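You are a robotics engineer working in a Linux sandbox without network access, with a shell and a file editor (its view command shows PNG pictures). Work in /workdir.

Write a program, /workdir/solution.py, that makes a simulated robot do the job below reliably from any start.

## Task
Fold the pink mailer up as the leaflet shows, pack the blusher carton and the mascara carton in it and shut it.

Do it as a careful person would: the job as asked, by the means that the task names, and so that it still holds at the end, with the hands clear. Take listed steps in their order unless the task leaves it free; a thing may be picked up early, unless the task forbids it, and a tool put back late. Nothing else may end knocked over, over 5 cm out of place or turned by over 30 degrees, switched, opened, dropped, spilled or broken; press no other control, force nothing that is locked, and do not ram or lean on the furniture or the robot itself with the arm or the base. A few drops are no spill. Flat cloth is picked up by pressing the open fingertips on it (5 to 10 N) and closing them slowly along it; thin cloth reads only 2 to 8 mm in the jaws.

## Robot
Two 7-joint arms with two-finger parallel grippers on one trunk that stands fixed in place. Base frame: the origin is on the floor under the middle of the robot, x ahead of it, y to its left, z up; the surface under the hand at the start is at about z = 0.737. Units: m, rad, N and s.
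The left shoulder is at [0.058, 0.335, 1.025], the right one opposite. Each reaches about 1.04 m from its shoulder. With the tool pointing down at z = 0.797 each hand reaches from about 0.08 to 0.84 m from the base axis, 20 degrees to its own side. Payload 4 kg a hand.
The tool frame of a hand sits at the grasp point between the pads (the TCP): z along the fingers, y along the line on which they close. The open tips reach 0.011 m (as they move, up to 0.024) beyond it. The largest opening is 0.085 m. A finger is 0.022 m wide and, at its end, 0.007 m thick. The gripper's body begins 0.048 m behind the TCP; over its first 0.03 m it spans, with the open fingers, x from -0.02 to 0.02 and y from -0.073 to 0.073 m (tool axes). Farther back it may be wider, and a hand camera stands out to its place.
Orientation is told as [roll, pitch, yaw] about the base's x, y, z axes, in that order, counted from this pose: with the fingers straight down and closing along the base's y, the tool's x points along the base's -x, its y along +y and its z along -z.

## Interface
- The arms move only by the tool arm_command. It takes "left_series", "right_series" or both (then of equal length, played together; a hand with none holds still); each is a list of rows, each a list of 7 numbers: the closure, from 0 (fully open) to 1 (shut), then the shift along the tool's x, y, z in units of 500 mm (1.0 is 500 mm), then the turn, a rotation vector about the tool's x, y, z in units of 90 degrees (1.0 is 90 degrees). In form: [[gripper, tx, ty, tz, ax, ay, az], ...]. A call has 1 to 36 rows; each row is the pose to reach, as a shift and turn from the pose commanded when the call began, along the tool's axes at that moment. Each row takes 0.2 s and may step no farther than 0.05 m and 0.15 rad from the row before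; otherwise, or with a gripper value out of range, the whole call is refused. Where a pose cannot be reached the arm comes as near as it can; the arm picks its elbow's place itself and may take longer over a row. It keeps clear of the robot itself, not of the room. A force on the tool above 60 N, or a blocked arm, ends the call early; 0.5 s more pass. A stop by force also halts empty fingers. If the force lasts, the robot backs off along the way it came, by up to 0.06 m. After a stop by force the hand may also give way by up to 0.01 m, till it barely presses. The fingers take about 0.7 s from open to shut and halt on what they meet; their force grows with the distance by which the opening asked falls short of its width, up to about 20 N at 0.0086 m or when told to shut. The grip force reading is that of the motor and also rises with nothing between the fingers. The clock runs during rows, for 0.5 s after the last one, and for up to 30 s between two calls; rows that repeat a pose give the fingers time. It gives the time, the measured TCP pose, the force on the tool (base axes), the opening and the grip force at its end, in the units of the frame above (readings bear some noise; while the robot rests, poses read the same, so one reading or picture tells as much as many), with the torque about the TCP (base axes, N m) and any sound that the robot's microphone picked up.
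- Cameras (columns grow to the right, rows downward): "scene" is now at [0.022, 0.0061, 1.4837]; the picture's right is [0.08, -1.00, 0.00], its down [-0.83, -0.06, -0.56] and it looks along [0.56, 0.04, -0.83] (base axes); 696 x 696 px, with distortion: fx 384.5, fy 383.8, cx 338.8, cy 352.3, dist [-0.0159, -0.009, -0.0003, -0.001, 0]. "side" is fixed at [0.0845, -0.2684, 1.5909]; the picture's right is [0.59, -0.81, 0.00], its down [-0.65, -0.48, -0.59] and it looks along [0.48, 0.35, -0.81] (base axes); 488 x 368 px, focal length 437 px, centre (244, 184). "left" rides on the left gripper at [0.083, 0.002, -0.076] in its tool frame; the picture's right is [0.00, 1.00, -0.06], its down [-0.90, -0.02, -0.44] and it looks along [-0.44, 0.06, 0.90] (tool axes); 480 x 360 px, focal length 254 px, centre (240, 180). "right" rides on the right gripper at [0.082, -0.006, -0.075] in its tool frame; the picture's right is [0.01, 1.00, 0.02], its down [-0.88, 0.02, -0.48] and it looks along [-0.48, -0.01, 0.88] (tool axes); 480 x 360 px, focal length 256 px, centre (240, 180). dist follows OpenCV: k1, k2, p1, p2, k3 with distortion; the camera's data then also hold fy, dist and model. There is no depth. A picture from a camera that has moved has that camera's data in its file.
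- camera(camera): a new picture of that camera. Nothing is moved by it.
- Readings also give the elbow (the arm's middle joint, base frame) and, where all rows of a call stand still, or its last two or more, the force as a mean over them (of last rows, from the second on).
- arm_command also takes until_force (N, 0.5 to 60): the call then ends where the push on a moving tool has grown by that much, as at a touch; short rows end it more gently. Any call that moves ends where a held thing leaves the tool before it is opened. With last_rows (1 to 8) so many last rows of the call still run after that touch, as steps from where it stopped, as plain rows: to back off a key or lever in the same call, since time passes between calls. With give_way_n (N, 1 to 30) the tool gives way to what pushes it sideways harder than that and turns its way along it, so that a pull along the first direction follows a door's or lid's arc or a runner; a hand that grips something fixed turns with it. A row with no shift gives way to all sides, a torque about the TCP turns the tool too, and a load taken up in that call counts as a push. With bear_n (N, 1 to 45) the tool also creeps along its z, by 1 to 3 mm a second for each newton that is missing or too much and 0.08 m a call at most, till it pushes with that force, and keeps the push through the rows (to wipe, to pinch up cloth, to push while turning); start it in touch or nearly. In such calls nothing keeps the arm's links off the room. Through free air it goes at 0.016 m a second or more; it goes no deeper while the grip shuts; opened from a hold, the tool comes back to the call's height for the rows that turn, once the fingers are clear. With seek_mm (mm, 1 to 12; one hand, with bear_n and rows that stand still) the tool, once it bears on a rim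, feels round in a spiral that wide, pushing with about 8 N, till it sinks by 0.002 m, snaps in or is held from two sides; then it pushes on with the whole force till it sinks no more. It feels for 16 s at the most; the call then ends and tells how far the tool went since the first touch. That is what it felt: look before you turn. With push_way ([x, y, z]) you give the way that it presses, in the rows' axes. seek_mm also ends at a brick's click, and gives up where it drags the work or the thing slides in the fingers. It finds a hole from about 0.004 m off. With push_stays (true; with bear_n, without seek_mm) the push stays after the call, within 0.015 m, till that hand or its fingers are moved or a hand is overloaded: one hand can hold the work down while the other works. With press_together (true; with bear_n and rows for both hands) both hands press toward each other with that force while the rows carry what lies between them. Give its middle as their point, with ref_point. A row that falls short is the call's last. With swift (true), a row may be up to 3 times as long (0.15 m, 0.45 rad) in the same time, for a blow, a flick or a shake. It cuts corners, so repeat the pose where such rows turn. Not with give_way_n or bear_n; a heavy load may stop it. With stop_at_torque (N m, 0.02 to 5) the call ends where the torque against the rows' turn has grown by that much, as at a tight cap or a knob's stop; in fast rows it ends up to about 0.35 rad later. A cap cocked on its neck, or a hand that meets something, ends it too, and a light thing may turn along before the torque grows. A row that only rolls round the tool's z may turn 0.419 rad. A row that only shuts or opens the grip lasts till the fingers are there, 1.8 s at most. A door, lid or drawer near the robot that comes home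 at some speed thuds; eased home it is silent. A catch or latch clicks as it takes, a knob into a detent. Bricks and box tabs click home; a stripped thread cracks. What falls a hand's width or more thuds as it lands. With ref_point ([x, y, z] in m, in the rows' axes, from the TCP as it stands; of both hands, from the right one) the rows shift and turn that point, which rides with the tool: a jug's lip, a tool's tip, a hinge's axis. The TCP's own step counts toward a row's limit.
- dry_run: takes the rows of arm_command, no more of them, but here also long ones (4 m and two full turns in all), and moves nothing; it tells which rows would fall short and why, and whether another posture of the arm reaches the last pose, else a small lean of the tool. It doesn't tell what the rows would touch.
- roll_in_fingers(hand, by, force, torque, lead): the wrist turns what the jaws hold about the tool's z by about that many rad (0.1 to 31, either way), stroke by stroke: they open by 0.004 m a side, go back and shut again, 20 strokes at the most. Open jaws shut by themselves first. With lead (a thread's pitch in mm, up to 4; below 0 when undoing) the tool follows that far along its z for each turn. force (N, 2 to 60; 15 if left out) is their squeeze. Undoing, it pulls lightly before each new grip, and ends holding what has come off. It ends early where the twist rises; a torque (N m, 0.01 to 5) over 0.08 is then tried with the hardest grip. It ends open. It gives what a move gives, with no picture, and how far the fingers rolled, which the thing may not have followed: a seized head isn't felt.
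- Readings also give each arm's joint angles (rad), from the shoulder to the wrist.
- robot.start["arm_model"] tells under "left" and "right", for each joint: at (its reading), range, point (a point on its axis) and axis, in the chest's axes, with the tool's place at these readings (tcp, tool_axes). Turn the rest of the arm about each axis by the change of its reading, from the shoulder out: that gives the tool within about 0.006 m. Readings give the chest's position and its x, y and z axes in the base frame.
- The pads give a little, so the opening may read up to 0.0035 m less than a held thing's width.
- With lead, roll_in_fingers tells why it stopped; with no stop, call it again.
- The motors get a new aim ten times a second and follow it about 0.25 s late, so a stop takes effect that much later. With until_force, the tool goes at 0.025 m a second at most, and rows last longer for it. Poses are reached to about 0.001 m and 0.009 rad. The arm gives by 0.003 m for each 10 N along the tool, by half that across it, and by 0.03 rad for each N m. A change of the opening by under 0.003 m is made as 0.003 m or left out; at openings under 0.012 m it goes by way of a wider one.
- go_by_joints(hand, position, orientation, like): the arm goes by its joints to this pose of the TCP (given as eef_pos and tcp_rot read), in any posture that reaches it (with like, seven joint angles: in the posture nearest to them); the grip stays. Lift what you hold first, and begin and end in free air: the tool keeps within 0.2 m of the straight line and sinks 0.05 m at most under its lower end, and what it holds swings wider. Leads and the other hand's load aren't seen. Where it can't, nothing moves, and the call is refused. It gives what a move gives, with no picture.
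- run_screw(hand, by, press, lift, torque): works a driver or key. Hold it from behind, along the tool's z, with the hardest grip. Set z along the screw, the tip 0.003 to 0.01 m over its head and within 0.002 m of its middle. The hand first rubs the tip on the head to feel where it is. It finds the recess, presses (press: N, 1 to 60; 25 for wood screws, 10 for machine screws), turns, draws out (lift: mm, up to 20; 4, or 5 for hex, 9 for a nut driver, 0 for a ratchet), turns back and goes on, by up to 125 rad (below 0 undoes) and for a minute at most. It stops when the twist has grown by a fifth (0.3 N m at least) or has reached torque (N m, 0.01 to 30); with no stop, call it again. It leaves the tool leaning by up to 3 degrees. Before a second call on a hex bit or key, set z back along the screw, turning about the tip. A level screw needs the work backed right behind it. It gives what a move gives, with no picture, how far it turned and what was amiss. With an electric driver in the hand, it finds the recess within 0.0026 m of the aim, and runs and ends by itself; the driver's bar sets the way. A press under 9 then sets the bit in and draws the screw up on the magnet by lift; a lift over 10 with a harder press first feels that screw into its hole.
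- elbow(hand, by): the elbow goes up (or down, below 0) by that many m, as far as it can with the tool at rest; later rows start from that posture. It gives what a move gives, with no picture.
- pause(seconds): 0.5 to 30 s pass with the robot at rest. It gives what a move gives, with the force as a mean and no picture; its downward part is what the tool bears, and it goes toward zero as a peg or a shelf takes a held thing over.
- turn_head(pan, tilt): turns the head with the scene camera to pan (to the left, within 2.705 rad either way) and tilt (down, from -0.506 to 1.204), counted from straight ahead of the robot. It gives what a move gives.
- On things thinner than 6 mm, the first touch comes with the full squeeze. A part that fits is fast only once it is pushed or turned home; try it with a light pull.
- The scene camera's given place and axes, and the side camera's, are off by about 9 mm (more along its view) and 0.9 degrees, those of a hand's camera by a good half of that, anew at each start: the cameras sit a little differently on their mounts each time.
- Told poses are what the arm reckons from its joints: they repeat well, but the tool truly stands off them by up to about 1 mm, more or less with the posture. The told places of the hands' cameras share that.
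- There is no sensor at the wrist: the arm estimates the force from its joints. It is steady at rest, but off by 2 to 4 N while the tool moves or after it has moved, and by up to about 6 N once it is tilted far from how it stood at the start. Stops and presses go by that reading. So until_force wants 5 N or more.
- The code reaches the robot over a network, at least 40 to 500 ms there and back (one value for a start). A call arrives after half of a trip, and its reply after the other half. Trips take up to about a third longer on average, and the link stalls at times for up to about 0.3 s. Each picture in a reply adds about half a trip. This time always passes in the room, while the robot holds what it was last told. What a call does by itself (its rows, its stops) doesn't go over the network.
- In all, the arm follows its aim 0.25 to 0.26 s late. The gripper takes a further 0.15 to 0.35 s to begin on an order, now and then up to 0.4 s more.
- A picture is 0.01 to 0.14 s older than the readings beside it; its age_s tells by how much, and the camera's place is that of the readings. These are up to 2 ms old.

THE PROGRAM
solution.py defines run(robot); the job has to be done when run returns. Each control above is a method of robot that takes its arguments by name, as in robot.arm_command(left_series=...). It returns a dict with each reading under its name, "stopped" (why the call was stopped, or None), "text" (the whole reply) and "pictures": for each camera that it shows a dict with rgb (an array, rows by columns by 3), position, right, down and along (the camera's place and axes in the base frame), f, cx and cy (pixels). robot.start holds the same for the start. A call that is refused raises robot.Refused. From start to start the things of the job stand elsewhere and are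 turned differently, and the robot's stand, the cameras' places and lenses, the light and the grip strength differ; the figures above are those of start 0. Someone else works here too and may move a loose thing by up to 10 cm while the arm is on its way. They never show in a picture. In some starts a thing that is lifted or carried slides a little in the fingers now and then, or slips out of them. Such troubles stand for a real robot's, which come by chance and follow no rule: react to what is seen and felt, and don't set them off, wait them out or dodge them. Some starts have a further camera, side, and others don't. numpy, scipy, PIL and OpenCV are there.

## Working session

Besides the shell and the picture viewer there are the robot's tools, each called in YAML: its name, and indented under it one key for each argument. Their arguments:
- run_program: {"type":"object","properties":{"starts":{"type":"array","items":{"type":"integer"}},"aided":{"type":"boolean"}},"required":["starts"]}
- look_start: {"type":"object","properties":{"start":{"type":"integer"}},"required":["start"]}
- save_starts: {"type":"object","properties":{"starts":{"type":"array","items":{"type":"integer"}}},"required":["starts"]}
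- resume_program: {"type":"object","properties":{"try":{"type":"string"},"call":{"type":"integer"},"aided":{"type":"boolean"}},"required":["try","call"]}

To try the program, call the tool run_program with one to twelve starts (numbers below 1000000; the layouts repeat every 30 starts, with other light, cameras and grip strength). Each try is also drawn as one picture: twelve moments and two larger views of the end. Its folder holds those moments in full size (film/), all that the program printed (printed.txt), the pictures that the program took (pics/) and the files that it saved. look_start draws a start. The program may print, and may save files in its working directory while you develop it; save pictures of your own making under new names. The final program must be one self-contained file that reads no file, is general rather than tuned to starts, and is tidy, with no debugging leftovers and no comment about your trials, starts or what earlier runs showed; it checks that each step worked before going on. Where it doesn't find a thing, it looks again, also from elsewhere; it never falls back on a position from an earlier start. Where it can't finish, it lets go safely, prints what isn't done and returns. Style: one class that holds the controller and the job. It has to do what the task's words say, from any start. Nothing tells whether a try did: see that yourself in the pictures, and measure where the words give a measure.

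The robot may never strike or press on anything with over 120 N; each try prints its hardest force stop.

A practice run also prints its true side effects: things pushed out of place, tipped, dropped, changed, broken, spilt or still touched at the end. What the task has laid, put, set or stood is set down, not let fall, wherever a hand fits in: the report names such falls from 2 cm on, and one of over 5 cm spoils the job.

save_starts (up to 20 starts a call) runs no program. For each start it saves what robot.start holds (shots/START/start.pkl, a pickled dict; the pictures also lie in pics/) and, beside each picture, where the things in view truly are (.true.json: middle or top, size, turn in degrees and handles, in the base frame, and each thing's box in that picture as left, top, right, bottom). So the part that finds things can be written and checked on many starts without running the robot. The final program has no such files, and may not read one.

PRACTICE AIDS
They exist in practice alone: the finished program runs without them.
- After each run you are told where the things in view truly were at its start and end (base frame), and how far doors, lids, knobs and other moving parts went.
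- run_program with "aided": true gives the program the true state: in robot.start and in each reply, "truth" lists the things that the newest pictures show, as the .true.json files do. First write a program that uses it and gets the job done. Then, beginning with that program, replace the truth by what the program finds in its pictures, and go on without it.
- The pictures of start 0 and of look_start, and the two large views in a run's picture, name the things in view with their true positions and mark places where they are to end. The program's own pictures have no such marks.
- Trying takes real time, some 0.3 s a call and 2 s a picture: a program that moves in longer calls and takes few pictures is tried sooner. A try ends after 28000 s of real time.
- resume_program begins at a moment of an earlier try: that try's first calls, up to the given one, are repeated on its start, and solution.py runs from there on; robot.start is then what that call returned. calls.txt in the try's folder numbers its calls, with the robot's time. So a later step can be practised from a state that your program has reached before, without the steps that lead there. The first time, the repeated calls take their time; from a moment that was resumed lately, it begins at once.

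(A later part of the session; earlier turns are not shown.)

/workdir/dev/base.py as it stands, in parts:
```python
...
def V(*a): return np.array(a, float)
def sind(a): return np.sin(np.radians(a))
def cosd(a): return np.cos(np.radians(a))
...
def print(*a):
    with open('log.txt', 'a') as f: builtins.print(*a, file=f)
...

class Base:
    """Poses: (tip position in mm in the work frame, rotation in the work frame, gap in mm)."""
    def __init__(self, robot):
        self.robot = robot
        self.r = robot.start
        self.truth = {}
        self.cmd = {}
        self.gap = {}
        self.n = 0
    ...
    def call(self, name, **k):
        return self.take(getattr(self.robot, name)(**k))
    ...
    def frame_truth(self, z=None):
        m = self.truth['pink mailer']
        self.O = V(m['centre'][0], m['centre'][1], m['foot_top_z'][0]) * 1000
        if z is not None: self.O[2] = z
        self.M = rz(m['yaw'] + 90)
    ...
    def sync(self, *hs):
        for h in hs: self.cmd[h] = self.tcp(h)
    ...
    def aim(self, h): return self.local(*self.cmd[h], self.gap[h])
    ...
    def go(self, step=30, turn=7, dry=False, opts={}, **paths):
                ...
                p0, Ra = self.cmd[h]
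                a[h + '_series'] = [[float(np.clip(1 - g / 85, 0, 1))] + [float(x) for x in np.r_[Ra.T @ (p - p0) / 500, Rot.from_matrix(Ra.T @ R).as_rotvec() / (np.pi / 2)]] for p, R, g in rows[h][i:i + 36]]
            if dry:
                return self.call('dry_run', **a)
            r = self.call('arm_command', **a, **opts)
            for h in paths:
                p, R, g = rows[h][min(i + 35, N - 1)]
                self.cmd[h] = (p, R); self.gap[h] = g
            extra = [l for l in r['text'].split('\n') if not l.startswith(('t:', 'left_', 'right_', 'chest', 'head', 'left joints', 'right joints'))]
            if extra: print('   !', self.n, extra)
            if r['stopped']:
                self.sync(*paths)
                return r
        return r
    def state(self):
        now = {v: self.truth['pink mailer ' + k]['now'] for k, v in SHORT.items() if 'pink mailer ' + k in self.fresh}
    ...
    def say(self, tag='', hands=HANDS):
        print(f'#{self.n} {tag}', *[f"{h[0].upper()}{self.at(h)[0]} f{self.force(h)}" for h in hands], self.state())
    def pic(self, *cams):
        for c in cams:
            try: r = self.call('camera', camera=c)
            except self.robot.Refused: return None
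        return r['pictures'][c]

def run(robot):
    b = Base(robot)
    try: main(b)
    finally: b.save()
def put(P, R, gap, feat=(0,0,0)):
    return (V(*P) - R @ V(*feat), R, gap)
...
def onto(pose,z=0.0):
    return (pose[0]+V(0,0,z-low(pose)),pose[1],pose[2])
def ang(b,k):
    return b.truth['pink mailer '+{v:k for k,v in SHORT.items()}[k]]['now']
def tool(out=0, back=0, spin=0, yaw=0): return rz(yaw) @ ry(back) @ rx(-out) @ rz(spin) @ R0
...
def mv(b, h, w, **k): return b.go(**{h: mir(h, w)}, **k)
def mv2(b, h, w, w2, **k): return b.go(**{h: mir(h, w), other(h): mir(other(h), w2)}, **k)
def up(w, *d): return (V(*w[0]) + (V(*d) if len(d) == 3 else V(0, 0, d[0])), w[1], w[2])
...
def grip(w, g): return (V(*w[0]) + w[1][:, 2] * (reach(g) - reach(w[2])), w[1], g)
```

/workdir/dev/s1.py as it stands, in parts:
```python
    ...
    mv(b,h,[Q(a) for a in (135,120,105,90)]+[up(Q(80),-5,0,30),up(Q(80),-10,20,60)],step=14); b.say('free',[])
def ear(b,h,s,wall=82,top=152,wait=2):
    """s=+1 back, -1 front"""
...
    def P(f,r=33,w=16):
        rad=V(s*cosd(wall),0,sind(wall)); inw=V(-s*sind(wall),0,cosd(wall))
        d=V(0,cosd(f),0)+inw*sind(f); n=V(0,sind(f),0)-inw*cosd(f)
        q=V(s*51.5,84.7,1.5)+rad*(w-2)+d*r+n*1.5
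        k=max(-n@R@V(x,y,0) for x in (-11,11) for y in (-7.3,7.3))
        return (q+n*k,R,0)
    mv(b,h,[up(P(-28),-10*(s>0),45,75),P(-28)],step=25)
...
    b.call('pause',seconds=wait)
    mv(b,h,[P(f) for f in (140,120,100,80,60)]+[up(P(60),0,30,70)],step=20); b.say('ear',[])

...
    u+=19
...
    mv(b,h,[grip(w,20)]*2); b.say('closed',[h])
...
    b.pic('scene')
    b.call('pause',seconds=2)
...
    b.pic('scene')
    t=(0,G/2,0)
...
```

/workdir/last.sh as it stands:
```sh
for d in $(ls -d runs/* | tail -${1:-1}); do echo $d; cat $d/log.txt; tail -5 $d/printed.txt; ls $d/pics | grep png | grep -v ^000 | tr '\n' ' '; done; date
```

View /workdir/v/b.png

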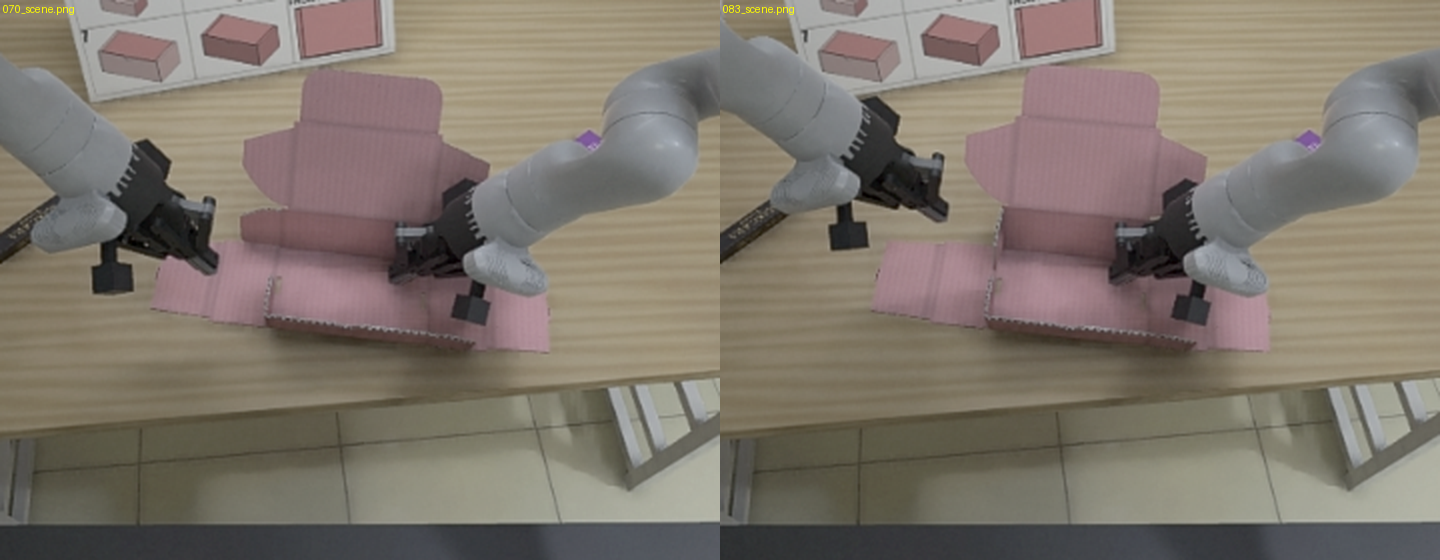

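```bash
cd /workdir; tail -2 runs/015_start18/calls.txt; python3 - <<'E'
s=open('dev/s1.py').read()
s=s.replace("R=tool(30,-8 if s>0 else 0)","R=tool(32,-16 if s>0 else 0)").replace("top=158,wait=3","top=152,wait=2")
s=s.replace("[up(P(-35),0,25,75),P(-35)]","[up(P(-28),-10*(s>0),45,75),P(-28)]")
s=s.replace("""    for f in (-15,15,45,75,105,135,top):
        mv(b,h,[P(f-15),P(f)],step=12)
        if f in (45,105,top): b.say(f,[h])
""","""    b.say('behind',[h])
    mv(b,h,[P(f) for f in list(range(-15,140,15))+[top]],step=12); b.say('top',[h])
""")
if 'def sidept' not in s:
  s+='''
def sidept(O,I,r,u,n=0):
    e=lambda a: V(0,cosd(a),sind(a))
    return V(u,88,1.5)+63.5*e(O)+6.2*e(O+I/2)+r*e(O+I)+n*e(O+I+90)
def sidelift(b,h):
    g=85; c1=(11,g/2,0); c2=(-11,g/2,0); u=13
    R1=tool(3,0,0,5)
    w=onto(put((u,228,0),R1,g,c1),-0.5)
    mv(b,h,[up(w,90),up(w,10)]); mv(b,h,w,step=5); b.say('down')
    mv(b,h,onto(put((u,212,0),R1,g,c1),-0.5),step=4); b.say('pre',[h])
    mv(b,h,[onto(put((u,212,0),tool(3+a/10,a,0,5),g,c1),0) for a in (8,16,24,28)],turn=8.4); b.say('roll',[h])
    u+=19
    for lam,pre,e,a in ((8,8,9,28),(16,7,9,28),(30,6,9,28),(45,5,9,28),(60,3,9,24),(75,1,10,16),(90,0,11,8),(100,0,11,0)):
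        w=put(sidept(lam/2,lam/2,62.3,u,-1.5)-V(0,pre,e),tool(6,a,0,-4*a/28),g,c2)
        mv(b,h,w,step=10); b.say(lam,[h])
    mv(b,h,[grip(w,20)]*2); b.say('closed',[h])
    R=tool(12,0)
    Q=lambda lam: put(sidept(min(lam/2,90),lam-min(lam/2,90),50,u,-1.5),R,20,(-11,10,0))
    for lam in (140,160,180,195):
        mv(b,h,[Q(lam-8),Q(lam)],step=12); b.say(lam,[h])
    b.pic('scene')
    b.call('pause',seconds=2)
    mv(b,h,[Q(a) for a in (180,160,140,120,105)]+[up(Q(100),0,10,30)],step=20); b.say('free',[h])
def sideroll(b,h):
    G=38; c=(0,-G/2,0)
    R=tool(20,0)
    mv(b,h,[put((0,165,130),R,G,c),put((0,160,80),R,G,c)],step=20); b.say('out',[h])
    for O,I,n in ((50,55,8),(60,64,7),(75,77,5),(90,90,1.5),(90,105,1.5)):
        mv(b,h,put(sidept(O,I,30,0,-n),R,G,c),step=10); b.say((O,I),[h])
    b.pic('scene')
    t=(0,G/2,0)
    for lean,w in ((10,46),(0,38),(0,32)):
        mv(b,h,put((0,90,w),tool(lean,0),G,t),step=5,turn=4); b.say(w,[h])
    for g in (30,22,14,0):
        mv(b,h,[put((0,90,32),tool(0,0),g,(0,max(g,9)/2,0))]*3); b.say(g,[h]); print(b.r[h+'_gripper_width'],b.r[h+'_gripper_force'])
    b.pic('scene',h)
'''
open('dev/s1.py','w').write(s)
E
cat > dev/e9.py <<'E'
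def main(b):
    b.pic('scene')
    b.frame_truth(748.3)
    hold=((10,50,-4),tool(22,0),0)
    mv2(b,'right',[((20,60,90),tool(30,-4),0),((-40,140,100),tool(30,0),0)],[up(hold,0,40,100)])
    mv(b,'left',up(hold,20)); mv(b,'left',hold,step=5)
    b.pic('scene'); b.frame_truth(748.3); b.say('hold')
    ear(b,'right',-1,ang(b,'F')+5)
    ear(b,'right',1,ang(b,'B')+5); b.pic('scene'); b.say()
    b.frame_truth(748.3)
    sidelift(b,'right')
    b.pic('scene'); b.frame_truth(748.3)
    if ang(b,'rO')>25: sideroll(b,'right')
E
cat dev/base.py dev/s1.py dev/e9.py > solution.py
```

```text
64 119.3 s arm_command
65 119.5 s camera
```

resume_program:
  try: "015_start18"
  call: 65
  aided: true

```text
start 18: the program ran to its end; ended at 174 s after 35 calls; force stops 1, the hardest at 158 N; side effects: mailer is still touched; picture: runs/016_start18/film.png
truly, at the start (base frame, m): pink mailer middle [0.404, -0.059, 0.75], turned -92.0 degrees; blusher carton middle [0.593, -0.36, 0.757], turned -52.0 degrees; pink mailer inside top [0.408, -0.059, 0.752], turned -92.0 degrees; mascara carton middle [0.501, 0.312, 0.758], turned 134.0 degrees; pink mailer right back ear middle [0.483, -0.169, 0.75], turned to 0.0 degrees (shut 90.0, open 0.0); pink mailer right lid wing middle [0.565, -0.164, 0.75], turned to 0.0 degrees (shut 90.0, open 0.0); pink mailer right wall top middle [0.4, -0.214, 0.75], turned to -0.0 degrees (shut 90.0, open 0.0); pink mailer left inner wall middle [0.409, 0.129, 0.75], turned to -0.0 degrees (shut 90.0, open 0.0); pink mailer right outer wall middle [0.401, -0.179, 0.75], turned to -0.0 degrees (shut 90.0, open 0.0); pink mailer right inner wall middle [0.399, -0.248, 0.75], turned to -0.0 degrees (shut 90.0, open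 0.0); pink mailer left wall top middle [0.408, 0.096, 0.75], turned to -0.0 degrees (shut 90.0, open 0.0); pink mailer left back ear middle [0.488, 0.046, 0.75], turned to 0.0 degrees (shut 90.0, open 0.0); pink mailer left lid wing middle [0.571, 0.036, 0.75], turned to 0.0 degrees (shut 90.0, open 0.0); pink mailer back wall middle [0.487, -0.062, 0.75], turned to -0.0 degrees (shut 90.0, open 0.0); pink mailer left outer wall middle [0.407, 0.061, 0.75], turned to -0.0 degrees (shut 90.0, open 0.0); pink mailer lid middle [0.568, -0.064, 0.75], turned to -0.0 degrees (shut 90.0, open 0.0)
truly, at the end (base frame, m): pink mailer middle [0.42, 0.005, 0.75], turned -103.0 degrees; blusher carton middle [0.593, -0.36, 0.757], turned -52.0 degrees; pink mailer inside top [0.424, 0.004, 0.752], turned -103.0 degrees; mascara carton middle [0.501, 0.312, 0.758], turned 134.0 degrees; pink mailer back wall middle [0.479, -0.008, 0.781], turned to 73.3 degrees (shut 90.0, open 0.0); pink mailer front wall middle [0.36, 0.019, 0.78], turned to 70.9 degrees (shut 90.0, open 0.0); pink mailer right front ear middle [0.363, -0.068, 0.786], turned to 92.0 degrees (shut 90.0, open 0.0); pink mailer left back ear middle [0.477, 0.08, 0.786], turned to 87.3 degrees (shut 90.0, open 0.0); pink mailer left front ear middle [0.401, 0.097, 0.786], turned to 88.8 degrees (shut 90.0, open 0.0); pink mailer right lid wing middle [0.5, -0.116, 0.846], turned to -1.5 degrees (shut 90.0, open 0.0); pink mailer right back ear middle [0.458, -0.114, 0.778], turned to -8.5 degrees (shut 90.0, open 0.0); pink mailer lid middle [0.522, -0.018, 0.847], turned to -27.2 degrees (shut 90.0, open 0.0); pink mailer right outer wall middle [0.393, -0.112, 0.75], turned to 0.1 degrees (shut 90.0, open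 0.0); pink mailer left outer wall middle [0.447, 0.122, 0.75], turned to 0.0 degrees (shut 90.0, open 0.0); pink mailer right wall top middle [0.386, -0.146, 0.751], turned to -0.0 degrees (shut 90.0, open 0.0); pink mailer left lid wing middle [0.545, 0.079, 0.846], turned to -1.3 degrees (shut 90.0, open 0.0)
truly, parts that move: pink mailer right back ear turns from 90 (shut) to 0 (open) degrees: 0 at the start, -8.5 to 0 on the way, -8.5 at the end; pink mailer right lid wing turns from 90 (shut) to 0 (open) degrees: 0 at the start, -1.9 to 0.1 on the way, -1.5 at the end; pink mailer right wall top turns from 90 (shut) to 0 (open) degrees: -0 at the start, -0.1 to -0 on the way, -0 at the end; pink mailer left inner wall turns from 90 (shut) to 0 (open) degrees: -0 at the start, -0 to -0 on the way, -0 at the end; pink mailer right outer wall turns from 90 (shut) to 0 (open) degrees: -0 at the start, -0 to 0.2 on the way, 0.1 at the end; pink mailer right inner wall turns from 90 (shut) to 0 (open) degrees: -0 at the start, -0 to -0 on the way, -0 at the end; pink mailer left wall top turns from 90 (shut) to 0 (open) degrees: -0 at the start, -0 to -0 on the way, -0 at the end; pink mailer left back ear turns from 90 (shut) to 0 (open) degrees: 0 at the start, -1.1 to 154.3 on the way, 87.3 at the end
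```

```bash
cd /workdir; sh last.sh
```

```text
runs/016_start18
#5 hold L[-4.9 59.6  7.9] f[-3.1  0.7 21.7] R[ -99.5 -112.3   92.8] f[0.7 1.1 1.6] F=73 B=82 LID=-28 lFE=91 lBE=82 | box [0.  0.  1.7] y-0 t0
#6 behind R[ -84.  -109.3    3.1] f[ 2.3 -2.3  6.1]  | box [0.  0.  1.7] y-1 t0
#7 top R[-30.7 -63.4  12.1] f[ 1.4 -1.   3.4] lFE=89 rFE=164 | box [ 2.9 -1.3  2.7] y1 t0
#9 ear rFE=92 lBE=80 | box [ 2.9 -1.3  2.7] y1 t0
   ! 10 ['stops so far: 1, the hardest at 158 N', 'stopped in row 9 (right hand): the force on the tool passed its limit at 158 N (the readings are from after the stop); the commanded pose is now the measured one']
#10 behind R[  70.9 -112.3    7.5] f[-0.  -0.3  1.8] F=71 B=86 lBE=98 rBE=-5 | box [ 2.8 16.8  1.7] y-3 t0
   ! 11 ['stops so far: 1, the hardest at 158 N']
#11 top R[ 25.8 -60.8  16.2] f[ 1.2 -0.9  1.1] B=77 lBE=88 | box [-15.1  66.9   1.7] y-20 t0
   ! 13 ['stops so far: 1, the hardest at 158 N']
#13 ear  | box [-16.1  67.    1.7] y-20 t0
#14  L[-3.3 63.   4.7] f[-0.7 -0.5  0. ] R[  30.  -142.    86.5] f[ 2.6 -1.3  1.6]  | box [-16.1  67.    1.7] y-20 t0
   ! 15 ['stops so far: 1, the hardest at 158 N']
   ! 16 ['stops so far: 1, the hardest at 158 N']
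#16 down L[13.3  0.5  4.6] f[ 0.4 -1.  -0.1] R[  27.5 -186.3    2.8] f[ 1.3 -0.5  2. ]  | box [1.  0.2 1.7] y-0 t0
   ! 17 ['stops so far: 1, the hardest at 158 N']
#17 pre R[  27.8 -171.9    2.8] f[-1.4 -2.6  4.4]  | box [0.7 5.3 1.7] y-0 t0
   ! 18 ['stops so far: 1, the hardest at 158 N']
#18 roll R[  29.1 -170.    10.2] f[ 0.2 -0.   6.5] B=74 rBE=-8 | box [2.4 6.8 1.7] y1 t0
   ! 19 ['stops so far: 1, the hardest at 158 N']
#19 8 R[  21.7 -169.8   14.1] f[0.  1.2 1. ]  | box [2.4 6.8 1.7] y1 t0
   ! 20 ['stops so far: 1, the hardest at 158 N']
#20 16 R[  21.8 -168.2   27.9] f[0.9 1.4 0.1]  | box [2.4 6.8 1.7] y1 t0
   ! 21 ['stops so far: 1, the hardest at 158 N']
#21 30 R[  22.  -161.4   50.1] f[-1.8 -0.9  0.3]  | box [2.4 6.8 1.7] y1 t0
   ! 22 ['stops so far: 1, the hardest at 158 N']
#22 45 R[  22.  -148.8   72.2] f[-0.  -0.6  1.2]  | box [2.4 6.8 1.7] y1 t0
   ! 23 ['stops so far: 1, the hardest at 158 N']
#23 60 R[  21.8 -134.2   90.5] f[ 2.6 -0.8  1.5]  | box [2.4 6.8 1.7] y1 t0
   ! 24 ['stops so far: 1, the hardest at 158 N']
#24 75 R[  21.1 -115.7  101.6] f[ 0.1 -1.1  1.8]  | box [2.4 6.8 1.7] y1 t0
   ! 25 ['stops so far: 1, the hardest at 158 N']
#25 90 R[ 21.4 -93.7 108.6] f[0.5 0.4 0.2]  | box [2.4 6.8 1.7] y1 t0
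   ! 26 ['stops so far: 1, the hardest at 158 N']
#26 100 R[ 21.1 -77.8 110.8] f[0.8 0.7 1. ]  | box [2.7 5.8 1.7] y1 t0
   ! 27 ['stops so far: 1, the hardest at 158 N']
#27 closed R[ 21.7 -76.4  97.7] f[ 1.7 -0.1  0.7]  | box [2.7 5.8 1.7] y1 t0
   ! 28 ['stops so far: 1, the hardest at 158 N']
#28 140 R[ 21.  -59.6 101.5] f[1.6 0.1 0.7]  | box [2.7 5.8 1.7] y1 t0
   ! 29 ['stops so far: 1, the hardest at 158 N']
#29 160 R[ 22.4 -40.3  89.4] f[ 1.9 -3.1  2.6]  | box [3.2 8.  1.7] y1 t0
   ! 30 ['stops so far: 1, the hardest at 158 N']
#30 180 R[ 24.2 -29.8  77.2] f[ -0.  -15.2  15.6]  | box [ 3.2 12.1  1.7] y1 t0
   ! 31 ['stops so far: 1, the hardest at 158 N']
#31 195 R[ 25.2 -29.8  65.5] f[  3.1 -15.9  19.6]  | box [ 3.9 13.3  1.7] y1 t0
   ! 34 ['stops so far: 1, the hardest at 158 N']
#34 free R[  21.7 -122.7  137.6] f[-0.   0.6  0.4]  | box [ 3.2 12.1  1.7] y1 t0
085_scene.png 086_scene.png 090_scene.png 101_scene.png 121_scene.png 124_scene.png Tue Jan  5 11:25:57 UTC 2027
```

```bash
cd /workdir
python3 - <<'E'
s=open('dev/base.py').read()
s=s.replace("'left joints', 'right joints'))]","'left joints', 'right joints', 'stops so far'))]")
s=s.replace("""                self.sync(*paths)
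                return r
""","""                self.sync(*paths)
                if not opts: self.say('STOP'); raise Halt()
                return r
""")
s=s.replace("    try: main(b)\n","    try: main(b)\n    except Halt: b.pic('scene')\n")
s=s.replace("class Base:","class Halt(Exception): pass\nclass Base:")
s+='''
def unload(b, *hs):
    b.go(**{h: up(b.aim(h), 20) for h in hs}); b.sync(*hs)
'''
open('dev/base.py','w').write(s)
s=open('dev/s1.py').read()
s=s.replace("return (q+n*k,R,0)","return (V(*(q+n*k)[:2],17),R,0)")
open('dev/s1.py','w').write(s)
E
cat > dev/e9.py <<'E'
def main(b):
    b.pic('scene')
    b.frame_truth(748.3); unload(b,'right')
    hold=((10,85,-3),tool(0,-3),85)
    mv2(b,'right',[((20,60,100),tool(30,-4),0),((-40,140,110),tool(30,0),0)],[up(hold,90)])
    mv(b,'left',up(hold,20)); mv(b,'left',hold,step=5); b.say('hold')
    b.pic('scene'); b.frame_truth(748.3)
    ear(b,'right',-1,ang(b,'F')+5)
    ear(b,'right',1,ang(b,'B')+5); b.pic('scene'); b.say()
    b.frame_truth(748.3)
    sidelift(b,'right')
    b.pic('scene'); b.frame_truth(748.3)
    if ang(b,'rO')>25: sideroll(b,'right')
E
sed -i 's/R=tool(12,0)$/R=tool(22,0)/; s/for lam in (140,160,180,195)/for lam in (140,160,182)/; s/for a in (180,160,140,120,105)/for a in (160,140,120,105)/' dev/s1.py
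cat dev/base.py dev/s1.py dev/e9.py > solution.py
```

```text
(no output)
```

resume_program:
  try: "015_start18"
  call: 65
  aided: true

```text
start 18: the program ran to its end; ended at 174 s after 35 calls; force stops 0; side effects: mailer is still touched; mailer right inner is still touched; mailer left side is still touched; picture: runs/017_start18/film.png
truly, at the start (base frame, m): pink mailer middle [0.404, -0.059, 0.75], turned -92.0 degrees; blusher carton middle [0.593, -0.36, 0.757], turned -52.0 degrees; pink mailer inside top [0.408, -0.059, 0.752], turned -92.0 degrees; mascara carton middle [0.501, 0.312, 0.758], turned 134.0 degrees; pink mailer right back ear middle [0.483, -0.169, 0.75], turned to 0.0 degrees (shut 90.0, open 0.0); pink mailer right lid wing middle [0.565, -0.164, 0.75], turned to 0.0 degrees (shut 90.0, open 0.0); pink mailer right wall top middle [0.4, -0.214, 0.75], turned to -0.0 degrees (shut 90.0, open 0.0); pink mailer left inner wall middle [0.409, 0.129, 0.75], turned to -0.0 degrees (shut 90.0, open 0.0); pink mailer right outer wall middle [0.401, -0.179, 0.75], turned to -0.0 degrees (shut 90.0, open 0.0); pink mailer right inner wall middle [0.399, -0.248, 0.75], turned to -0.0 degrees (shut 90.0, open 0.0); pink mailer left wall top middle [0.408, 0.096, 0.75], turned to -0.0 degrees (shut 90.0, open 0.0); pink mailer left back ear middle [0.488, 0.046, 0.75], turned to 0.0 degrees (shut 90.0, open 0.0); pink mailer left lid wing middle [0.571, 0.036, 0.75], turned to 0.0 degrees (shut 90.0, open 0.0); pink mailer back wall middle [0.487, -0.062, 0.75], turned to -0.0 degrees (shut 90.0, open 0.0); pink mailer left outer wall middle [0.407, 0.061, 0.75], turned to -0.0 degrees (shut 90.0, open 0.0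); pink mailer lid middle [0.568, -0.064, 0.75], turned to -0.0 degrees (shut 90.0, open 0.0)
truly, at the end (base frame, m): pink mailer middle [0.408, -0.058, 0.75], turned -97.0 degrees; blusher carton middle [0.593, -0.36, 0.757], turned -52.0 degrees; pink mailer inside top [0.412, -0.059, 0.752], turned -97.0 degrees; mascara carton middle [0.501, 0.312, 0.758], turned 134.0 degrees; pink mailer right inner wall middle [0.402, -0.111, 0.842], turned to -49.7 degrees (shut 90.0, open 0.0); pink mailer left outer wall middle [0.423, 0.061, 0.75], turned to -0.0 degrees (shut 90.0, open 0.0); pink mailer left back ear middle [0.48, 0.02, 0.786], turned to 87.3 degrees (shut 90.0, open 0.0); pink mailer right wall top middle [0.401, -0.12, 0.811], turned to 40.7 degrees (shut 90.0, open 0.0); pink mailer left wall top middle [0.427, 0.096, 0.75], turned to 0.1 degrees (shut 90.0, open 0.0); pink mailer left front ear middle [0.361, 0.034, 0.787], turned to 88.8 degrees (shut 90.0, open 0.0); pink mailer right outer wall middle [0.399, -0.134, 0.78], turned to 111.3 degrees (shut 90.0, open 0.0); pink mailer left inner wall middle [0.431, 0.129, 0.75], turned to -0.0 degrees (shut 90.0, open 0.0); pink mailer back wall middle [0.485, -0.067, 0.769], turned to 36.7 degrees (shut 90.0, open 0.0); pink mailer right front ear middle [0.339, -0.123, 0.785], turned to 123.8 degrees (shut 90.0, open 0.0); pink mailer front wall middle [0.335, -0.049, 0.772], turned to 43.0 degrees (shut 90.0, open 0.0); pink mailer right back ear middle [0.471, -0.174, 0.768], turned to -1.5 degrees (shut 90.0, open 0.0)
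truly, parts that move: pink mailer right back ear turns from 90 (shut) to 0 (open) degrees: 0 at the start, -1.9 to 0 on the way, -1.5 at the end; pink mailer right lid wing turns from 90 (shut) to 0 (open) degrees: 0 at the start, -1.5 to 0 on the way, -1.4 at the end; pink mailer right wall top turns from 90 (shut) to 0 (open) degrees: -0 at the start, -0 to 77.3 on the way, 40.7 at the end; pink mailer left inner wall turns from 90 (shut) to 0 (open) degrees: -0 at the start, -0 to -0 on the way, -0 at the end; pink mailer right outer wall turns from 90 (shut) to 0 (open) degrees: -0 at the start, -0 to 129.5 on the way, 111.3 at the end; pink mailer right inner wall turns from 90 (shut) to 0 (open) degrees: -0 at the start, -95.6 to 13.1 on the way, -49.7 at the end; pink mailer left wall top turns from 90 (shut) to 0 (open) degrees: -0 at the start, -0 to 0.1 on the way, 0.1 at the end; pink mailer left back ear turns from 90 (shut) to 0 (open) degrees: 0 at the start, 0 to 87.4 on the way, 87.3 at the end
```

```bash
cd /workdir; sh last.sh
```

```text
runs/017_start18
#5 hold L[10.2 83.6  3.4] f[-2.4  1.5 13.1] R[ -40.3 -139.8  109.4] f[1.2 0.3 3.3] F=75 B=72 lFE=89 lBE=87 | box [-1.9 -1.2  1.7] y0 t0
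#7 behind R[ -80.  -106.9   16.2] f[2.9 0.3 0.4]  | box [0.  0.  1.7] y0 t0
#8 top R[-27.2 -61.6  16.7] f[ 2.5 -0.7  2.3] F=77 rFE=153 | box [ 1.1 -0.9  1.7] y0 t0
#10 ear rFE=86 | box [ 1.1 -0.9  1.7] y0 t0
#11 behind R[  78.9 -108.5   16. ] f[ 2.2 -0.3  1.7] B=21 rBE=-2 | box [0.9 1.1 1.7] y0 t0
#12 top R[ 28.9 -60.   16.7] f[ 2.4 -0.2  0.7] B=37 | box [0.9 1.1 1.7] y0 t0
#14 ear  | box [0.9 1.1 1.7] y0 t0
#15  L[12.7 86.   3.4] f[-1.5  1.6 13.8] R[  32.7 -142.    86.6] f[ 1.7 -0.3  1.8]  | box [0.9 1.1 1.7] y0 t0
#17 down L[11.8 84.7  3.4] f[-1.5  1.4 13.6] R[  27.6 -186.5    3.1] f[0.1 1.5 4.6]  | box [0.  0.  1.7] y0 t0
#18 pre R[  27.7 -176.1    2.9] f[ 1.1 -8.2  6.5]  | box [0.  0.  1.7] y0 t0
#19 roll R[  28.5 -174.3   10. ] f[-0.  -5.4  4.8] rT=4 rI=4 | box [0.9 1.1 1.7] y0 t0
#20 8 R[  21.6 -172.8   12.6] f[-0.8 -7.5  1.6]  | box [0.9 1.1 1.7] y0 t0
#21 16 R[  21.  -170.4   25.8] f[ 1.3 -5.2  0.4] rO=5 rT=7 rI=6 | box [0.9 1.1 1.7] y0 t0
#22 30 R[  20.9 -163.2   48.5] f[-1.1 -4.   0.8] rO=12 rT=10 rI=10 | box [0.9 1.1 1.7] y0 t0
#23 45 R[  20.9 -150.2   72. ] f[ 0.7 -2.   2.1] rO=21 rT=13 rI=12 | box [0.9 1.1 1.7] y0 t0
#24 60 R[  20.9 -134.7   89.7] f[-0.4 -2.9  1.2] rO=31 | box [0.9 1.1 1.7] y0 t0
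#25 75 R[  20.  -116.3  102.3] f[ 1.2 -1.6  1.4] rO=41 rT=16 | box [-0.1  1.   1.7] y0 t0
#26 90 R[ 20.4 -94.7 109.4] f[ 1.7 -1.8  1.4] rO=54 | box [-0.1  1.   1.7] y0 t0
#27 100 R[ 20.  -78.5 110.9] f[ 1.4 -1.2  1.1] rO=64 rT=12 rI=8 | box [-0.1  1.   1.7] y0 t0
#28 closed R[ 20.2 -77.1  97.9] f[ 0.9 -0.1  2.4] rFE=88 rO=86 rT=10 rI=5 | box [-0.1  1.   1.7] y0 t0
#29 140 R[ 21.  -61.5 105.5] f[ 0.8 -2.6  5.5] rFE=107 rO=94 rI=3 | box [-0.1  1.   1.7] y0 t0
#30 160 R[ 20.5 -40.1  99.7] f[-1.5 -4.7 21.5] F=65 rFE=153 rO=110 rI=-8 | box [-0.1  1.   1.7] y0 t0
#31 182 R[ 20.7 -21.6  82.9] f[-4.5  0.4 23.2] F=44 rFE=162 rO=126 rT=77 rI=-90 | box [-0.1  1.   1.7] y0 t0
   ! 34 ['stopped in row 3 (right hand): the held thing left the tool; the commanded pose is now the measured one']
#34 STOP L[12.  84.5  3.7] f[-0.4  0.1  1.9] R[ 21.4 -44.   96.1] f[0.2 0.5 2.1] rFE=124 rO=111 rT=41 rI=-50 | box [0.  0.  1.7] y0 t0
086_scene.png 087_scene.png 092_scene.png 103_scene.png 122_scene.png 125_scene.png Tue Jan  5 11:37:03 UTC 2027
```

```bash
cd /workdir
python3 - <<'E'
s=open('dev/s1.py').read()
s=s.replace("R=tool(32,-16 if s>0 else 0)","R=tool(45,-4 if s>0 else 8)")
s=s.replace("[up(P(-28),-10*(s>0),45,75),P(-28)]","[((s*70,165,85),R,0),((s*90,155,35),R,0),((s*90,122,19),R,0)]")
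s=s.replace("[P(f) for f in list(range(-15,140,15))+[top]]","[P(f,37-4*np.clip(f/90,0,1)) for f in list(range(0,140,15))+[top]]")
a=s.index("    for lam,pre,e,a in ((8,8,9,28)"); z=s.index("def sideroll")
s=s[:a]+'''    for O,I,pre,e,a in ((2,8,8,9,28),(5,15,7,9,28),(8,28,6,9,28),(10,42,5,9,28),(12,55,3,9,22),(13,68,1,10,14),(14,80,0,10,6)):
        w=put(sidept(O,I,62.3,u,-1.5)-V(0,pre,e),tool(6,a,0,-4*a/28),g,c2)
        mv(b,h,w,step=10); b.say((O,I),[h])
    R=tool(10,0)
    Q=lambda O,I: put(sidept(O,I,51,u,-1.5),R,g,c2)
    for O,I in ((17,95),(20,108),(24,120)):
        mv(b,h,Q(O,I),step=12); b.say((O,I),[h])
    b.pic('scene')
    mv(b,h,[Q(20,100),Q(15,80),Q(12,60),up(Q(12,50),0,10,30)],step=20); b.say('free',[h])
'''+s[z:]
a=s.index("    R=tool(20,0)\n    mv(b,h,[put((0,165,130)"); z=s.index("    t=(0,G/2,0)")
s=s[:a]+'''    R=tool(22,0)
    mv(b,h,[put((0,195,105),R,G,c),put((0,190,52),R,G,c)],step=20); b.say('out',[h])
    for O,I,n in ((14,80,8),(20,100,7),(35,105,6),(50,105,4),(65,105,2),(78,105,1.5),(88,108,1.5)):
        mv(b,h,put(sidept(O,I,31,0,-n),R,G,c),step=10); b.say((O,I),[h])
    b.pic('scene')
'''+s[z:]
open('dev/s1.py','w').write(s)
s=open('dev/base.py').read()
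s=s.replace("if not opts: self.say","if not opts and 'left the tool' not in r['stopped']: self.say")
open('dev/base.py','w').write(s)
E
cat > dev/e9.py <<'E'
def main(b):
    b.pic('scene')
    b.frame_truth(748.3)
    ear(b,'right',1,ang(b,'B')+5); b.pic('scene'); b.say()
    b.frame_truth(748.3)
    sidelift(b,'right')
    b.pic('scene'); b.frame_truth(748.3)
    if ang(b,'rT')>20 and ang(b,'B')>60: sideroll(b,'right')
E
cat dev/base.py dev/s1.py dev/e9.py > solution.py
```

```text
(no output)
```

resume_program:
  try: "017_start18"
  call: 75
  aided: true

```text
start 18: the program ran to its end; ended at 187 s after 41 calls; force stops 0; side effects: mailer is still touched; mailer right back ear is still touched; mailer right inner is still touched; mailer left side is still touched; picture: runs/018_start18/film.png
truly, at the start (base frame, m): pink mailer middle [0.404, -0.059, 0.75], turned -92.0 degrees; blusher carton middle [0.593, -0.36, 0.757], turned -52.0 degrees; pink mailer inside top [0.408, -0.059, 0.752], turned -92.0 degrees; mascara carton middle [0.501, 0.312, 0.758], turned 134.0 degrees; pink mailer right back ear middle [0.483, -0.169, 0.75], turned to 0.0 degrees (shut 90.0, open 0.0); pink mailer right lid wing middle [0.565, -0.164, 0.75], turned to 0.0 degrees (shut 90.0, open 0.0); pink mailer right wall top middle [0.4, -0.214, 0.75], turned to -0.0 degrees (shut 90.0, open 0.0); pink mailer left inner wall middle [0.409, 0.129, 0.75], turned to -0.0 degrees (shut 90.0, open 0.0); pink mailer right outer wall middle [0.401, -0.179, 0.75], turned to -0.0 degrees (shut 90.0, open 0.0); pink mailer right inner wall middle [0.399, -0.248, 0.75], turned to -0.0 degrees (shut 90.0, open 0.0); pink mailer left wall top middle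 [0.408, 0.096, 0.75], turned to -0.0 degrees (shut 90.0, open 0.0); pink mailer left back ear middle [0.488, 0.046, 0.75], turned to 0.0 degrees (shut 90.0, open 0.0); pink mailer left lid wing middle [0.571, 0.036, 0.75], turned to 0.0 degrees (shut 90.0, open 0.0); pink mailer back wall middle [0.487, -0.062, 0.75], turned to -0.0 degrees (shut 90.0, open 0.0); pink mailer left outer wall middle [0.407, 0.061, 0.75], turned to -0.0 degrees (shut 90.0, open 0.0); pink mailer lid middle [0.568, -0.064, 0.75], turned to -0.0 degrees (shut 90.0, open 0.0)
truly, at the end (base frame, m): pink mailer middle [0.408, -0.058, 0.75], turned -97.0 degrees; blusher carton middle [0.593, -0.36, 0.757], turned -52.0 degrees; pink mailer inside top [0.412, -0.059, 0.752], turned -97.0 degrees; mascara carton middle [0.501, 0.312, 0.758], turned 134.0 degrees; pink mailer left back ear middle [0.457, 0.022, 0.786], turned to 87.3 degrees (shut 90.0, open 0.0); pink mailer left outer wall middle [0.423, 0.061, 0.75], turned to -0.0 degrees (shut 90.0, open 0.0); pink mailer right back ear middle [0.436, -0.147, 0.786], turned to 89.3 degrees (shut 90.0, open 0.0); pink mailer right front ear middle [0.361, -0.138, 0.785], turned to 90.0 degrees (shut 90.0, open 0.0); pink mailer right inner wall middle [0.394, -0.173, 0.769], turned to 9.1 degrees (shut 90.0, open 0.0); pink mailer left front ear middle [0.381, 0.031, 0.785], turned to 88.9 degrees (shut 90.0, open 0.0); pink mailer right outer wall middle [0.393, -0.177, 0.753], turned to 4.7 degrees (shut 90.0, open 0.0); pink mailer left wall top middle [0.427, 0.095, 0.75], turned to 0.1 degrees (shut 90.0, open 0.0); pink mailer right wall top middle [0.39, -0.205, 0.757], turned to 147.3 degrees (shut 90.0, open 0.0); pink mailer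 back wall middle [0.468, -0.066, 0.781], turned to 73.3 degrees (shut 90.0, open 0.0); pink mailer left inner wall middle [0.431, 0.129, 0.75], turned to -0.0 degrees (shut 90.0, open 0.0); pink mailer front wall middle [0.349, -0.051, 0.781], turned to 75.4 degrees (shut 90.0, open 0.0)
truly, parts that move: pink mailer right back ear turns from 90 (shut) to 0 (open) degrees: 0 at the start, -1.1 to 153.4 on the way, 89.3 at the end; pink mailer right lid wing turns from 90 (shut) to 0 (open) degrees: 0 at the start, -1.5 to 0 on the way, -1.5 at the end; pink mailer right wall top turns from 90 (shut) to 0 (open) degrees: -0 at the start, -0 to 147.3 on the way, 147.3 at the end; pink mailer left inner wall turns from 90 (shut) to 0 (open) degrees: -0 at the start, -0 to -0 on the way, -0 at the end; pink mailer right outer wall turns from 90 (shut) to 0 (open) degrees: -0 at the start, -0 to 17 on the way, 4.7 at the end; pink mailer right inner wall turns from 90 (shut) to 0 (open) degrees: -0 at the start, -0 to 15.1 on the way, 9.1 at the end; pink mailer left wall top turns from 90 (shut) to 0 (open) degrees: -0 at the start, -0 to 0.1 on the way, 0.1 at the end; pink mailer left back ear turns from 90 (shut) to 0 (open) degrees: 0 at the start, 0 to 87.4 on the way, 87.3 at the end
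```

```bash
cd /workdir; sh last.sh
```

```text
runs/018_start18
#2 behind R[  90.4 -121.9   18.7] f[ 1.4 -0.3  0.7] F=75 B=72 lFE=89 lBE=87 | box [0.  0.  1.7] y0 t0
#3 top R[ 30.  -60.5  16.8] f[ 0.8 -0.5  1.4] B=75 rFE=86 rBE=153 | box [-1.  -0.1  1.7] y0 t0
#5 ear rBE=85 | box [-1.  -0.1  1.7] y0 t0
#6  L[11.4 85.4  3.5] f[-1.1  1.2 14. ] R[  33.  -141.    87.5] f[ 1.9 -0.4  0.2]  | box [-1.  -0.1  1.7] y0 t0
#8 down L[12.4 85.5  3.5] f[-1.   1.  13.8] R[  27.7 -186.3    3.1] f[1.5 0.4 3.4]  | box [0.  0.  1.7] y0 t0
#9 pre R[  27.9 -175.4    2.9] f[ 2.  -8.7  5. ]  | box [0.9 1.1 1.7] y0 t0
#10 roll R[  29.1 -173.8    9.9] f[ 2.1 -4.5  3.1] rT=3 rI=3 | box [0.7 2.1 1.7] y0 t0
#11 (2, 8) R[  21.9 -172.6   13.5] f[-2.  -5.6  0.7] rO=2 | box [0.7 2.1 1.7] y0 t0
#12 (5, 15) R[  21.9 -169.8   28. ] f[ 1.5 -5.4  1.6] rO=5 rT=8 rI=7 | box [0.7 2.1 1.7] y0 t0
#13 (8, 28) R[  21.9 -162.3   47.6] f[ 0.1 -3.4  1.9] rO=10 rT=12 rI=12 | box [0.7 2.1 1.7] y0 t0
#14 (10, 42) R[  21.7 -149.4   63.9] f[ 2.2 -4.7  2. ] rT=25 rI=15 | box [0.7 2.1 1.7] y0 t0
#15 (12, 55) R[  21.9 -135.8   74.8] f[ 2.4 -1.3  0.9] rO=14 rT=36 | box [0.7 2.1 1.7] y0 t0
#16 (13, 68) R[  21.8 -122.    78.4] f[ 2.6 -2.6  0. ] rT=49 | box [0.7 2.1 1.7] y0 t0
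#17 (14, 80) R[  21.7 -108.3   79.9] f[ 2.8 -1.7  0.1] rT=62 | box [0.7 2.1 1.7] y0 t0
#18 (17, 95) R[ 21.8 -91.6  81.1] f[ 0.5 -0.7 -0.8] rT=78 rI=13 | box [0.7 2.1 1.7] y0 t0
#19 (20, 108) R[ 21.6 -77.7  78. ] f[-0.9 -1.1  1.6] rO=15 rT=91 | box [0.7 2.1 1.7] y0 t0
#20 (24, 120) R[ 21.9 -65.   71.8] f[ 1.5 -1.4  0.7] rT=104 | box [0.7 2.1 1.7] y0 t0
#22 free R[  22.1 -148.1  100.8] f[-0.   1.8 -0.3] rO=3 rT=52 rI=3 | box [0.7 2.1 1.7] y0 t0
#24 out R[   0.5 -207.8   44.6] f[-0.7 -0.5  2.2] rO=0 rT=46 | box [0.  0.  1.7] y0 t0
#25 (14, 80) R[   0.6 -176.6   46.1] f[0.7 0.4 1.2]  | box [0.  0.  1.7] y0 t0
#26 (20, 100) R[   1.1 -158.    52.2] f[0.1 0.  2. ] rT=58 | box [0.  0.  1.7] y0 t0
#27 (35, 105) R[   0.4 -137.8   61.7] f[ 1.  -1.7  0.9] rO=5 rT=75 rI=6 | box [0.  0.  1.7] y0 t0
#28 (50, 105) R[   0.6 -118.4   66.2] f[ 1.8 -2.9  1.4] rO=10 rT=90 rI=8 | box [0.  0.  1.7] y0 t0
#29 (65, 105) R[  0.7 -99.8  64.7] f[ 2.3 -2.7  0.9] rO=17 rT=105 rI=9 | box [0.  0.  1.7] y0 t0
#30 (78, 105) R[  0.2 -83.6  61.1] f[-0.3 -2.4  2.1] rT=120 | box [0.  0.  1.7] y0 t0
#31 (88, 108) R[  1.  -72.3  54.3] f[ 0.4 -1.4  0.1] rFE=88 rBE=88 rO=14 rT=131 | box [0.  0.  1.7] y0 t0
#33 46 R[  0.7 -71.4  49.5] f[-0.4 -0.6  1.3] rFE=86 rBE=85 rO=8 rT=133 | box [0.  0.  1.7] y0 t0
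#34 38 R[  0.5 -70.6  38.1] f[-0.1  1.6  1.2] rO=3 rT=141 | box [0.  0.  1.7] y0 t0
#35 32 R[  0.4 -71.   32.5] f[-0.4  1.6  2.7] rO=0 rT=146 | box [0.  0.  1.7] y0 t0
#36 30 R[  0.3 -75.2  31.9] f[-0.8 -0.3  1.9] rFE=89 rBE=89 rO=6 | box [0.  0.  1.7] y0 t0
0.0304 0.3
#37 22 R[  0.7 -78.8  31.9] f[ 0.5 -0.3  0.2]  | box [0.  0.  1.7] y0 t0
0.0217 0.6
#38 14 R[  0.9 -83.5  32.1] f[ 0.2 -1.4  1.2]  | box [0.  0.  1.7] y0 t0
0.0141 0.3
#39 0 R[  0.9 -85.1  31.4] f[ 1.3 -0.4 -0.3] rT=147 | box [0.  0.  1.7] y0 t0
0.0029 30.4
100_scene.png 106_scene.png 123_scene.png 125_scene.png 135_scene.png 143_scene.png 144_right.png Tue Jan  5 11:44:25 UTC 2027
```

```bash
cd /workdir; python3 - <<'E'
s=open('dev/s1.py').read()
s=s.replace("6.2*e(O+I/2)","6.2*e(O+max(I/2,I-13))")
a=s.index("    for O,I,pre,e,a in ((2,8"); z=s.index("def sideroll")
s=s[:a]+'''    for O,I,pre,e,a in ((2,8,8,9,28),(5,15,7,9,28),(8,28,6,9,28),(10,42,5,9,28),(12,55,3,9,22),(13,68,1,10,14)):
        w=put(sidept(O,I,62.3,u,-1.5)-V(0,pre,e),tool(6,a,0,-4*a/28),g,c2)
        mv(b,h,w,step=10); b.say((O,I),[h])
    sideup(b,h)
def sideup(b,h):
    Q=lambda O,I,lean,g,a=0: put(sidept(O,I,51,21,-1.5),tool(lean,a),g,(0,g/2,0))
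    for O,I,lean,a in ((20,76,8,7),(35,78,12,0),(50,78,15,0)):
        w=Q(O,I,lean,85,a); mv(b,h,w,step=12); b.say((O,I),[h])
    mv(b,h,[grip(w,28)]*2); b.say('closed',[h])
    for O,I,lean in ((80,82,20),(90,85,24),(92,98,24),(92,112,24)):
        mv(b,h,Q(O,I,lean,28),step=12); b.say((O,I),[h])
    b.pic('scene')
    mv(b,h,[Q(85,90,24,28),Q(70,75,24,28),Q(55,60,24,28),up(Q(48,55,24,28),0,10,30)],step=20); b.say('free',[h])
'''+s[z:]
a=s.index("    mv(b,h,[put((0,195,105)"); z=s.index("    t=(0,G/2,0)")
s=s[:a]+'''    mv(b,h,[put((0,165,130),R,G,c),put((0,160,82),R,G,c)],step=20); b.say('out',[h])
    for O,I,n in ((55,62,8),(65,74,7),(75,86,5),(85,97,2),(90,108,1.5)):
        mv(b,h,put(sidept(O,I,31,0,-n),R,G,c),step=10); b.say((O,I),[h])
    b.pic('scene')
'''+s[z:]
open('dev/s1.py','w').write(s)
E
cat > dev/e9.py <<'E'
def main(b):
    b.pic('scene')
    b.frame_truth(748.3)
    sideup(b,'right')
    b.pic('scene'); b.frame_truth(748.3)
    if ang(b,'rT')>20 and ang(b,'rO')>25: sideroll(b,'right')
E
cat dev/base.py dev/s1.py dev/e9.py > solution.py
```

```text
(no output)
```

resume_program:
  try: "018_start18"
  call: 91
  aided: true

```text
start 18: the program ran to its end; ended at 194 s after 28 calls; force stops 0; side effects: mailer is still touched; mailer right side is still touched; mailer right roll is still touched; mailer right inner is still touched; mailer left side is still touched; picture: runs/019_start18/film.png
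truly, at the start (base frame, m): pink mailer middle [0.404, -0.059, 0.75], turned -92.0 degrees; blusher carton middle [0.593, -0.36, 0.757], turned -52.0 degrees; pink mailer inside top [0.408, -0.059, 0.752], turned -92.0 degrees; mascara carton middle [0.501, 0.312, 0.758], turned 134.0 degrees; pink mailer right back ear middle [0.483, -0.169, 0.75], turned to 0.0 degrees (shut 90.0, open 0.0); pink mailer right lid wing middle [0.565, -0.164, 0.75], turned to 0.0 degrees (shut 90.0, open 0.0); pink mailer right wall top middle [0.4, -0.214, 0.75], turned to -0.0 degrees (shut 90.0, open 0.0); pink mailer left inner wall middle [0.409, 0.129, 0.75], turned to -0.0 degrees (shut 90.0, open 0.0); pink mailer right outer wall middle [0.401, -0.179, 0.75], turned to -0.0 degrees (shut 90.0, open 0.0); pink mailer right inner wall middle [0.399, -0.248, 0.75], turned to -0.0 degrees (shut 90.0, open 0.0); pink mailer left wall top middle [0.408, 0.096, 0.75], turned to -0.0 degrees (shut 90.0, open 0.0); pink mailer left back ear middle [0.488, 0.046, 0.75], turned to 0.0 degrees (shut 90.0, open 0.0); pink mailer left lid wing middle [0.571, 0.036, 0.75], turned to 0.0 degrees (shut 90.0, open 0.0); pink mailer back wall middle [0.487, -0.062, 0.75], turned to -0.0 degrees (shut 90.0, open 0.0); pink mailer left outer wall middle [0.407, 0.061, 0.75], turned to -0.0 degrees (shut 90.0, open 0.0); pink mailer lid middle [0.568, -0.064, 0.75], turned to -0.0 degrees (shut 90.0, open 0.0)
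truly, at the end (base frame, m): pink mailer middle [0.408, -0.061, 0.75], turned -97.0 degrees; blusher carton middle [0.593, -0.36, 0.757], turned -52.0 degrees; pink mailer inside top [0.412, -0.061, 0.752], turned -97.0 degrees; mascara carton middle [0.501, 0.312, 0.758], turned 134.0 degrees; pink mailer right wall top middle [0.398, -0.144, 0.815], turned to 54.1 degrees (shut 90.0, open 0.0); pink mailer right inner wall middle [0.4, -0.126, 0.79], turned to 95.7 degrees (shut 90.0, open 0.0); pink mailer right outer wall middle [0.398, -0.147, 0.782], turned to 91.5 degrees (shut 90.0, open 0.0); pink mailer left back ear middle [0.458, 0.02, 0.786], turned to 87.3 degrees (shut 90.0, open 0.0); pink mailer left outer wall middle [0.422, 0.059, 0.75], turned to -0.0 degrees (shut 90.0, open 0.0); pink mailer right front ear middle [0.359, -0.138, 0.786], turned to 97.0 degrees (shut 90.0, open 0.0); pink mailer right back ear middle [0.438, -0.147, 0.786], turned to 96.7 degrees (shut 90.0, open 0.0); pink mailer left front ear middle [0.379, 0.029, 0.786], turned to 88.9 degrees (shut 90.0, open 0.0); pink mailer left wall top middle [0.426, 0.093, 0.75], turned to 0.1 degrees (shut 90.0, open 0.0); pink mailer back wall middle [0.47, -0.068, 0.78], turned to 70.6 degrees (shut 90.0, open 0.0); pink mailer left inner wall middle [0.43, 0.127, 0.75], turned to -0.0 degrees (shut 90.0, open 0.0); pink mailer front wall middle [0.347, -0.053, 0.78], turned to 72.3 degrees (shut 90.0, open 0.0)
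truly, parts that move: pink mailer right back ear turns from 90 (shut) to 0 (open) degrees: 0 at the start, -1.1 to 153.4 on the way, 96.7 at the end; pink mailer right lid wing turns from 90 (shut) to 0 (open) degrees: 0 at the start, -1.5 to 0 on the way, -1.5 at the end; pink mailer right wall top turns from 90 (shut) to 0 (open) degrees: -0 at the start, -0 to 78.3 on the way, 54.1 at the end; pink mailer left inner wall turns from 90 (shut) to 0 (open) degrees: -0 at the start, -0 to -0 on the way, -0 at the end; pink mailer right outer wall turns from 90 (shut) to 0 (open) degrees: -0 at the start, -0 to 98.3 on the way, 91.5 at the end; pink mailer right inner wall turns from 90 (shut) to 0 (open) degrees: -0 at the start, -0 to 95.7 on the way, 95.7 at the end; pink mailer left wall top turns from 90 (shut) to 0 (open) degrees: -0 at the start, -0 to 0.1 on the way, 0.1 at the end; pink mailer left back ear turns from 90 (shut) to 0 (open) degrees: 0 at the start, 0 to 87.4 on the way, 87.3 at the end
```

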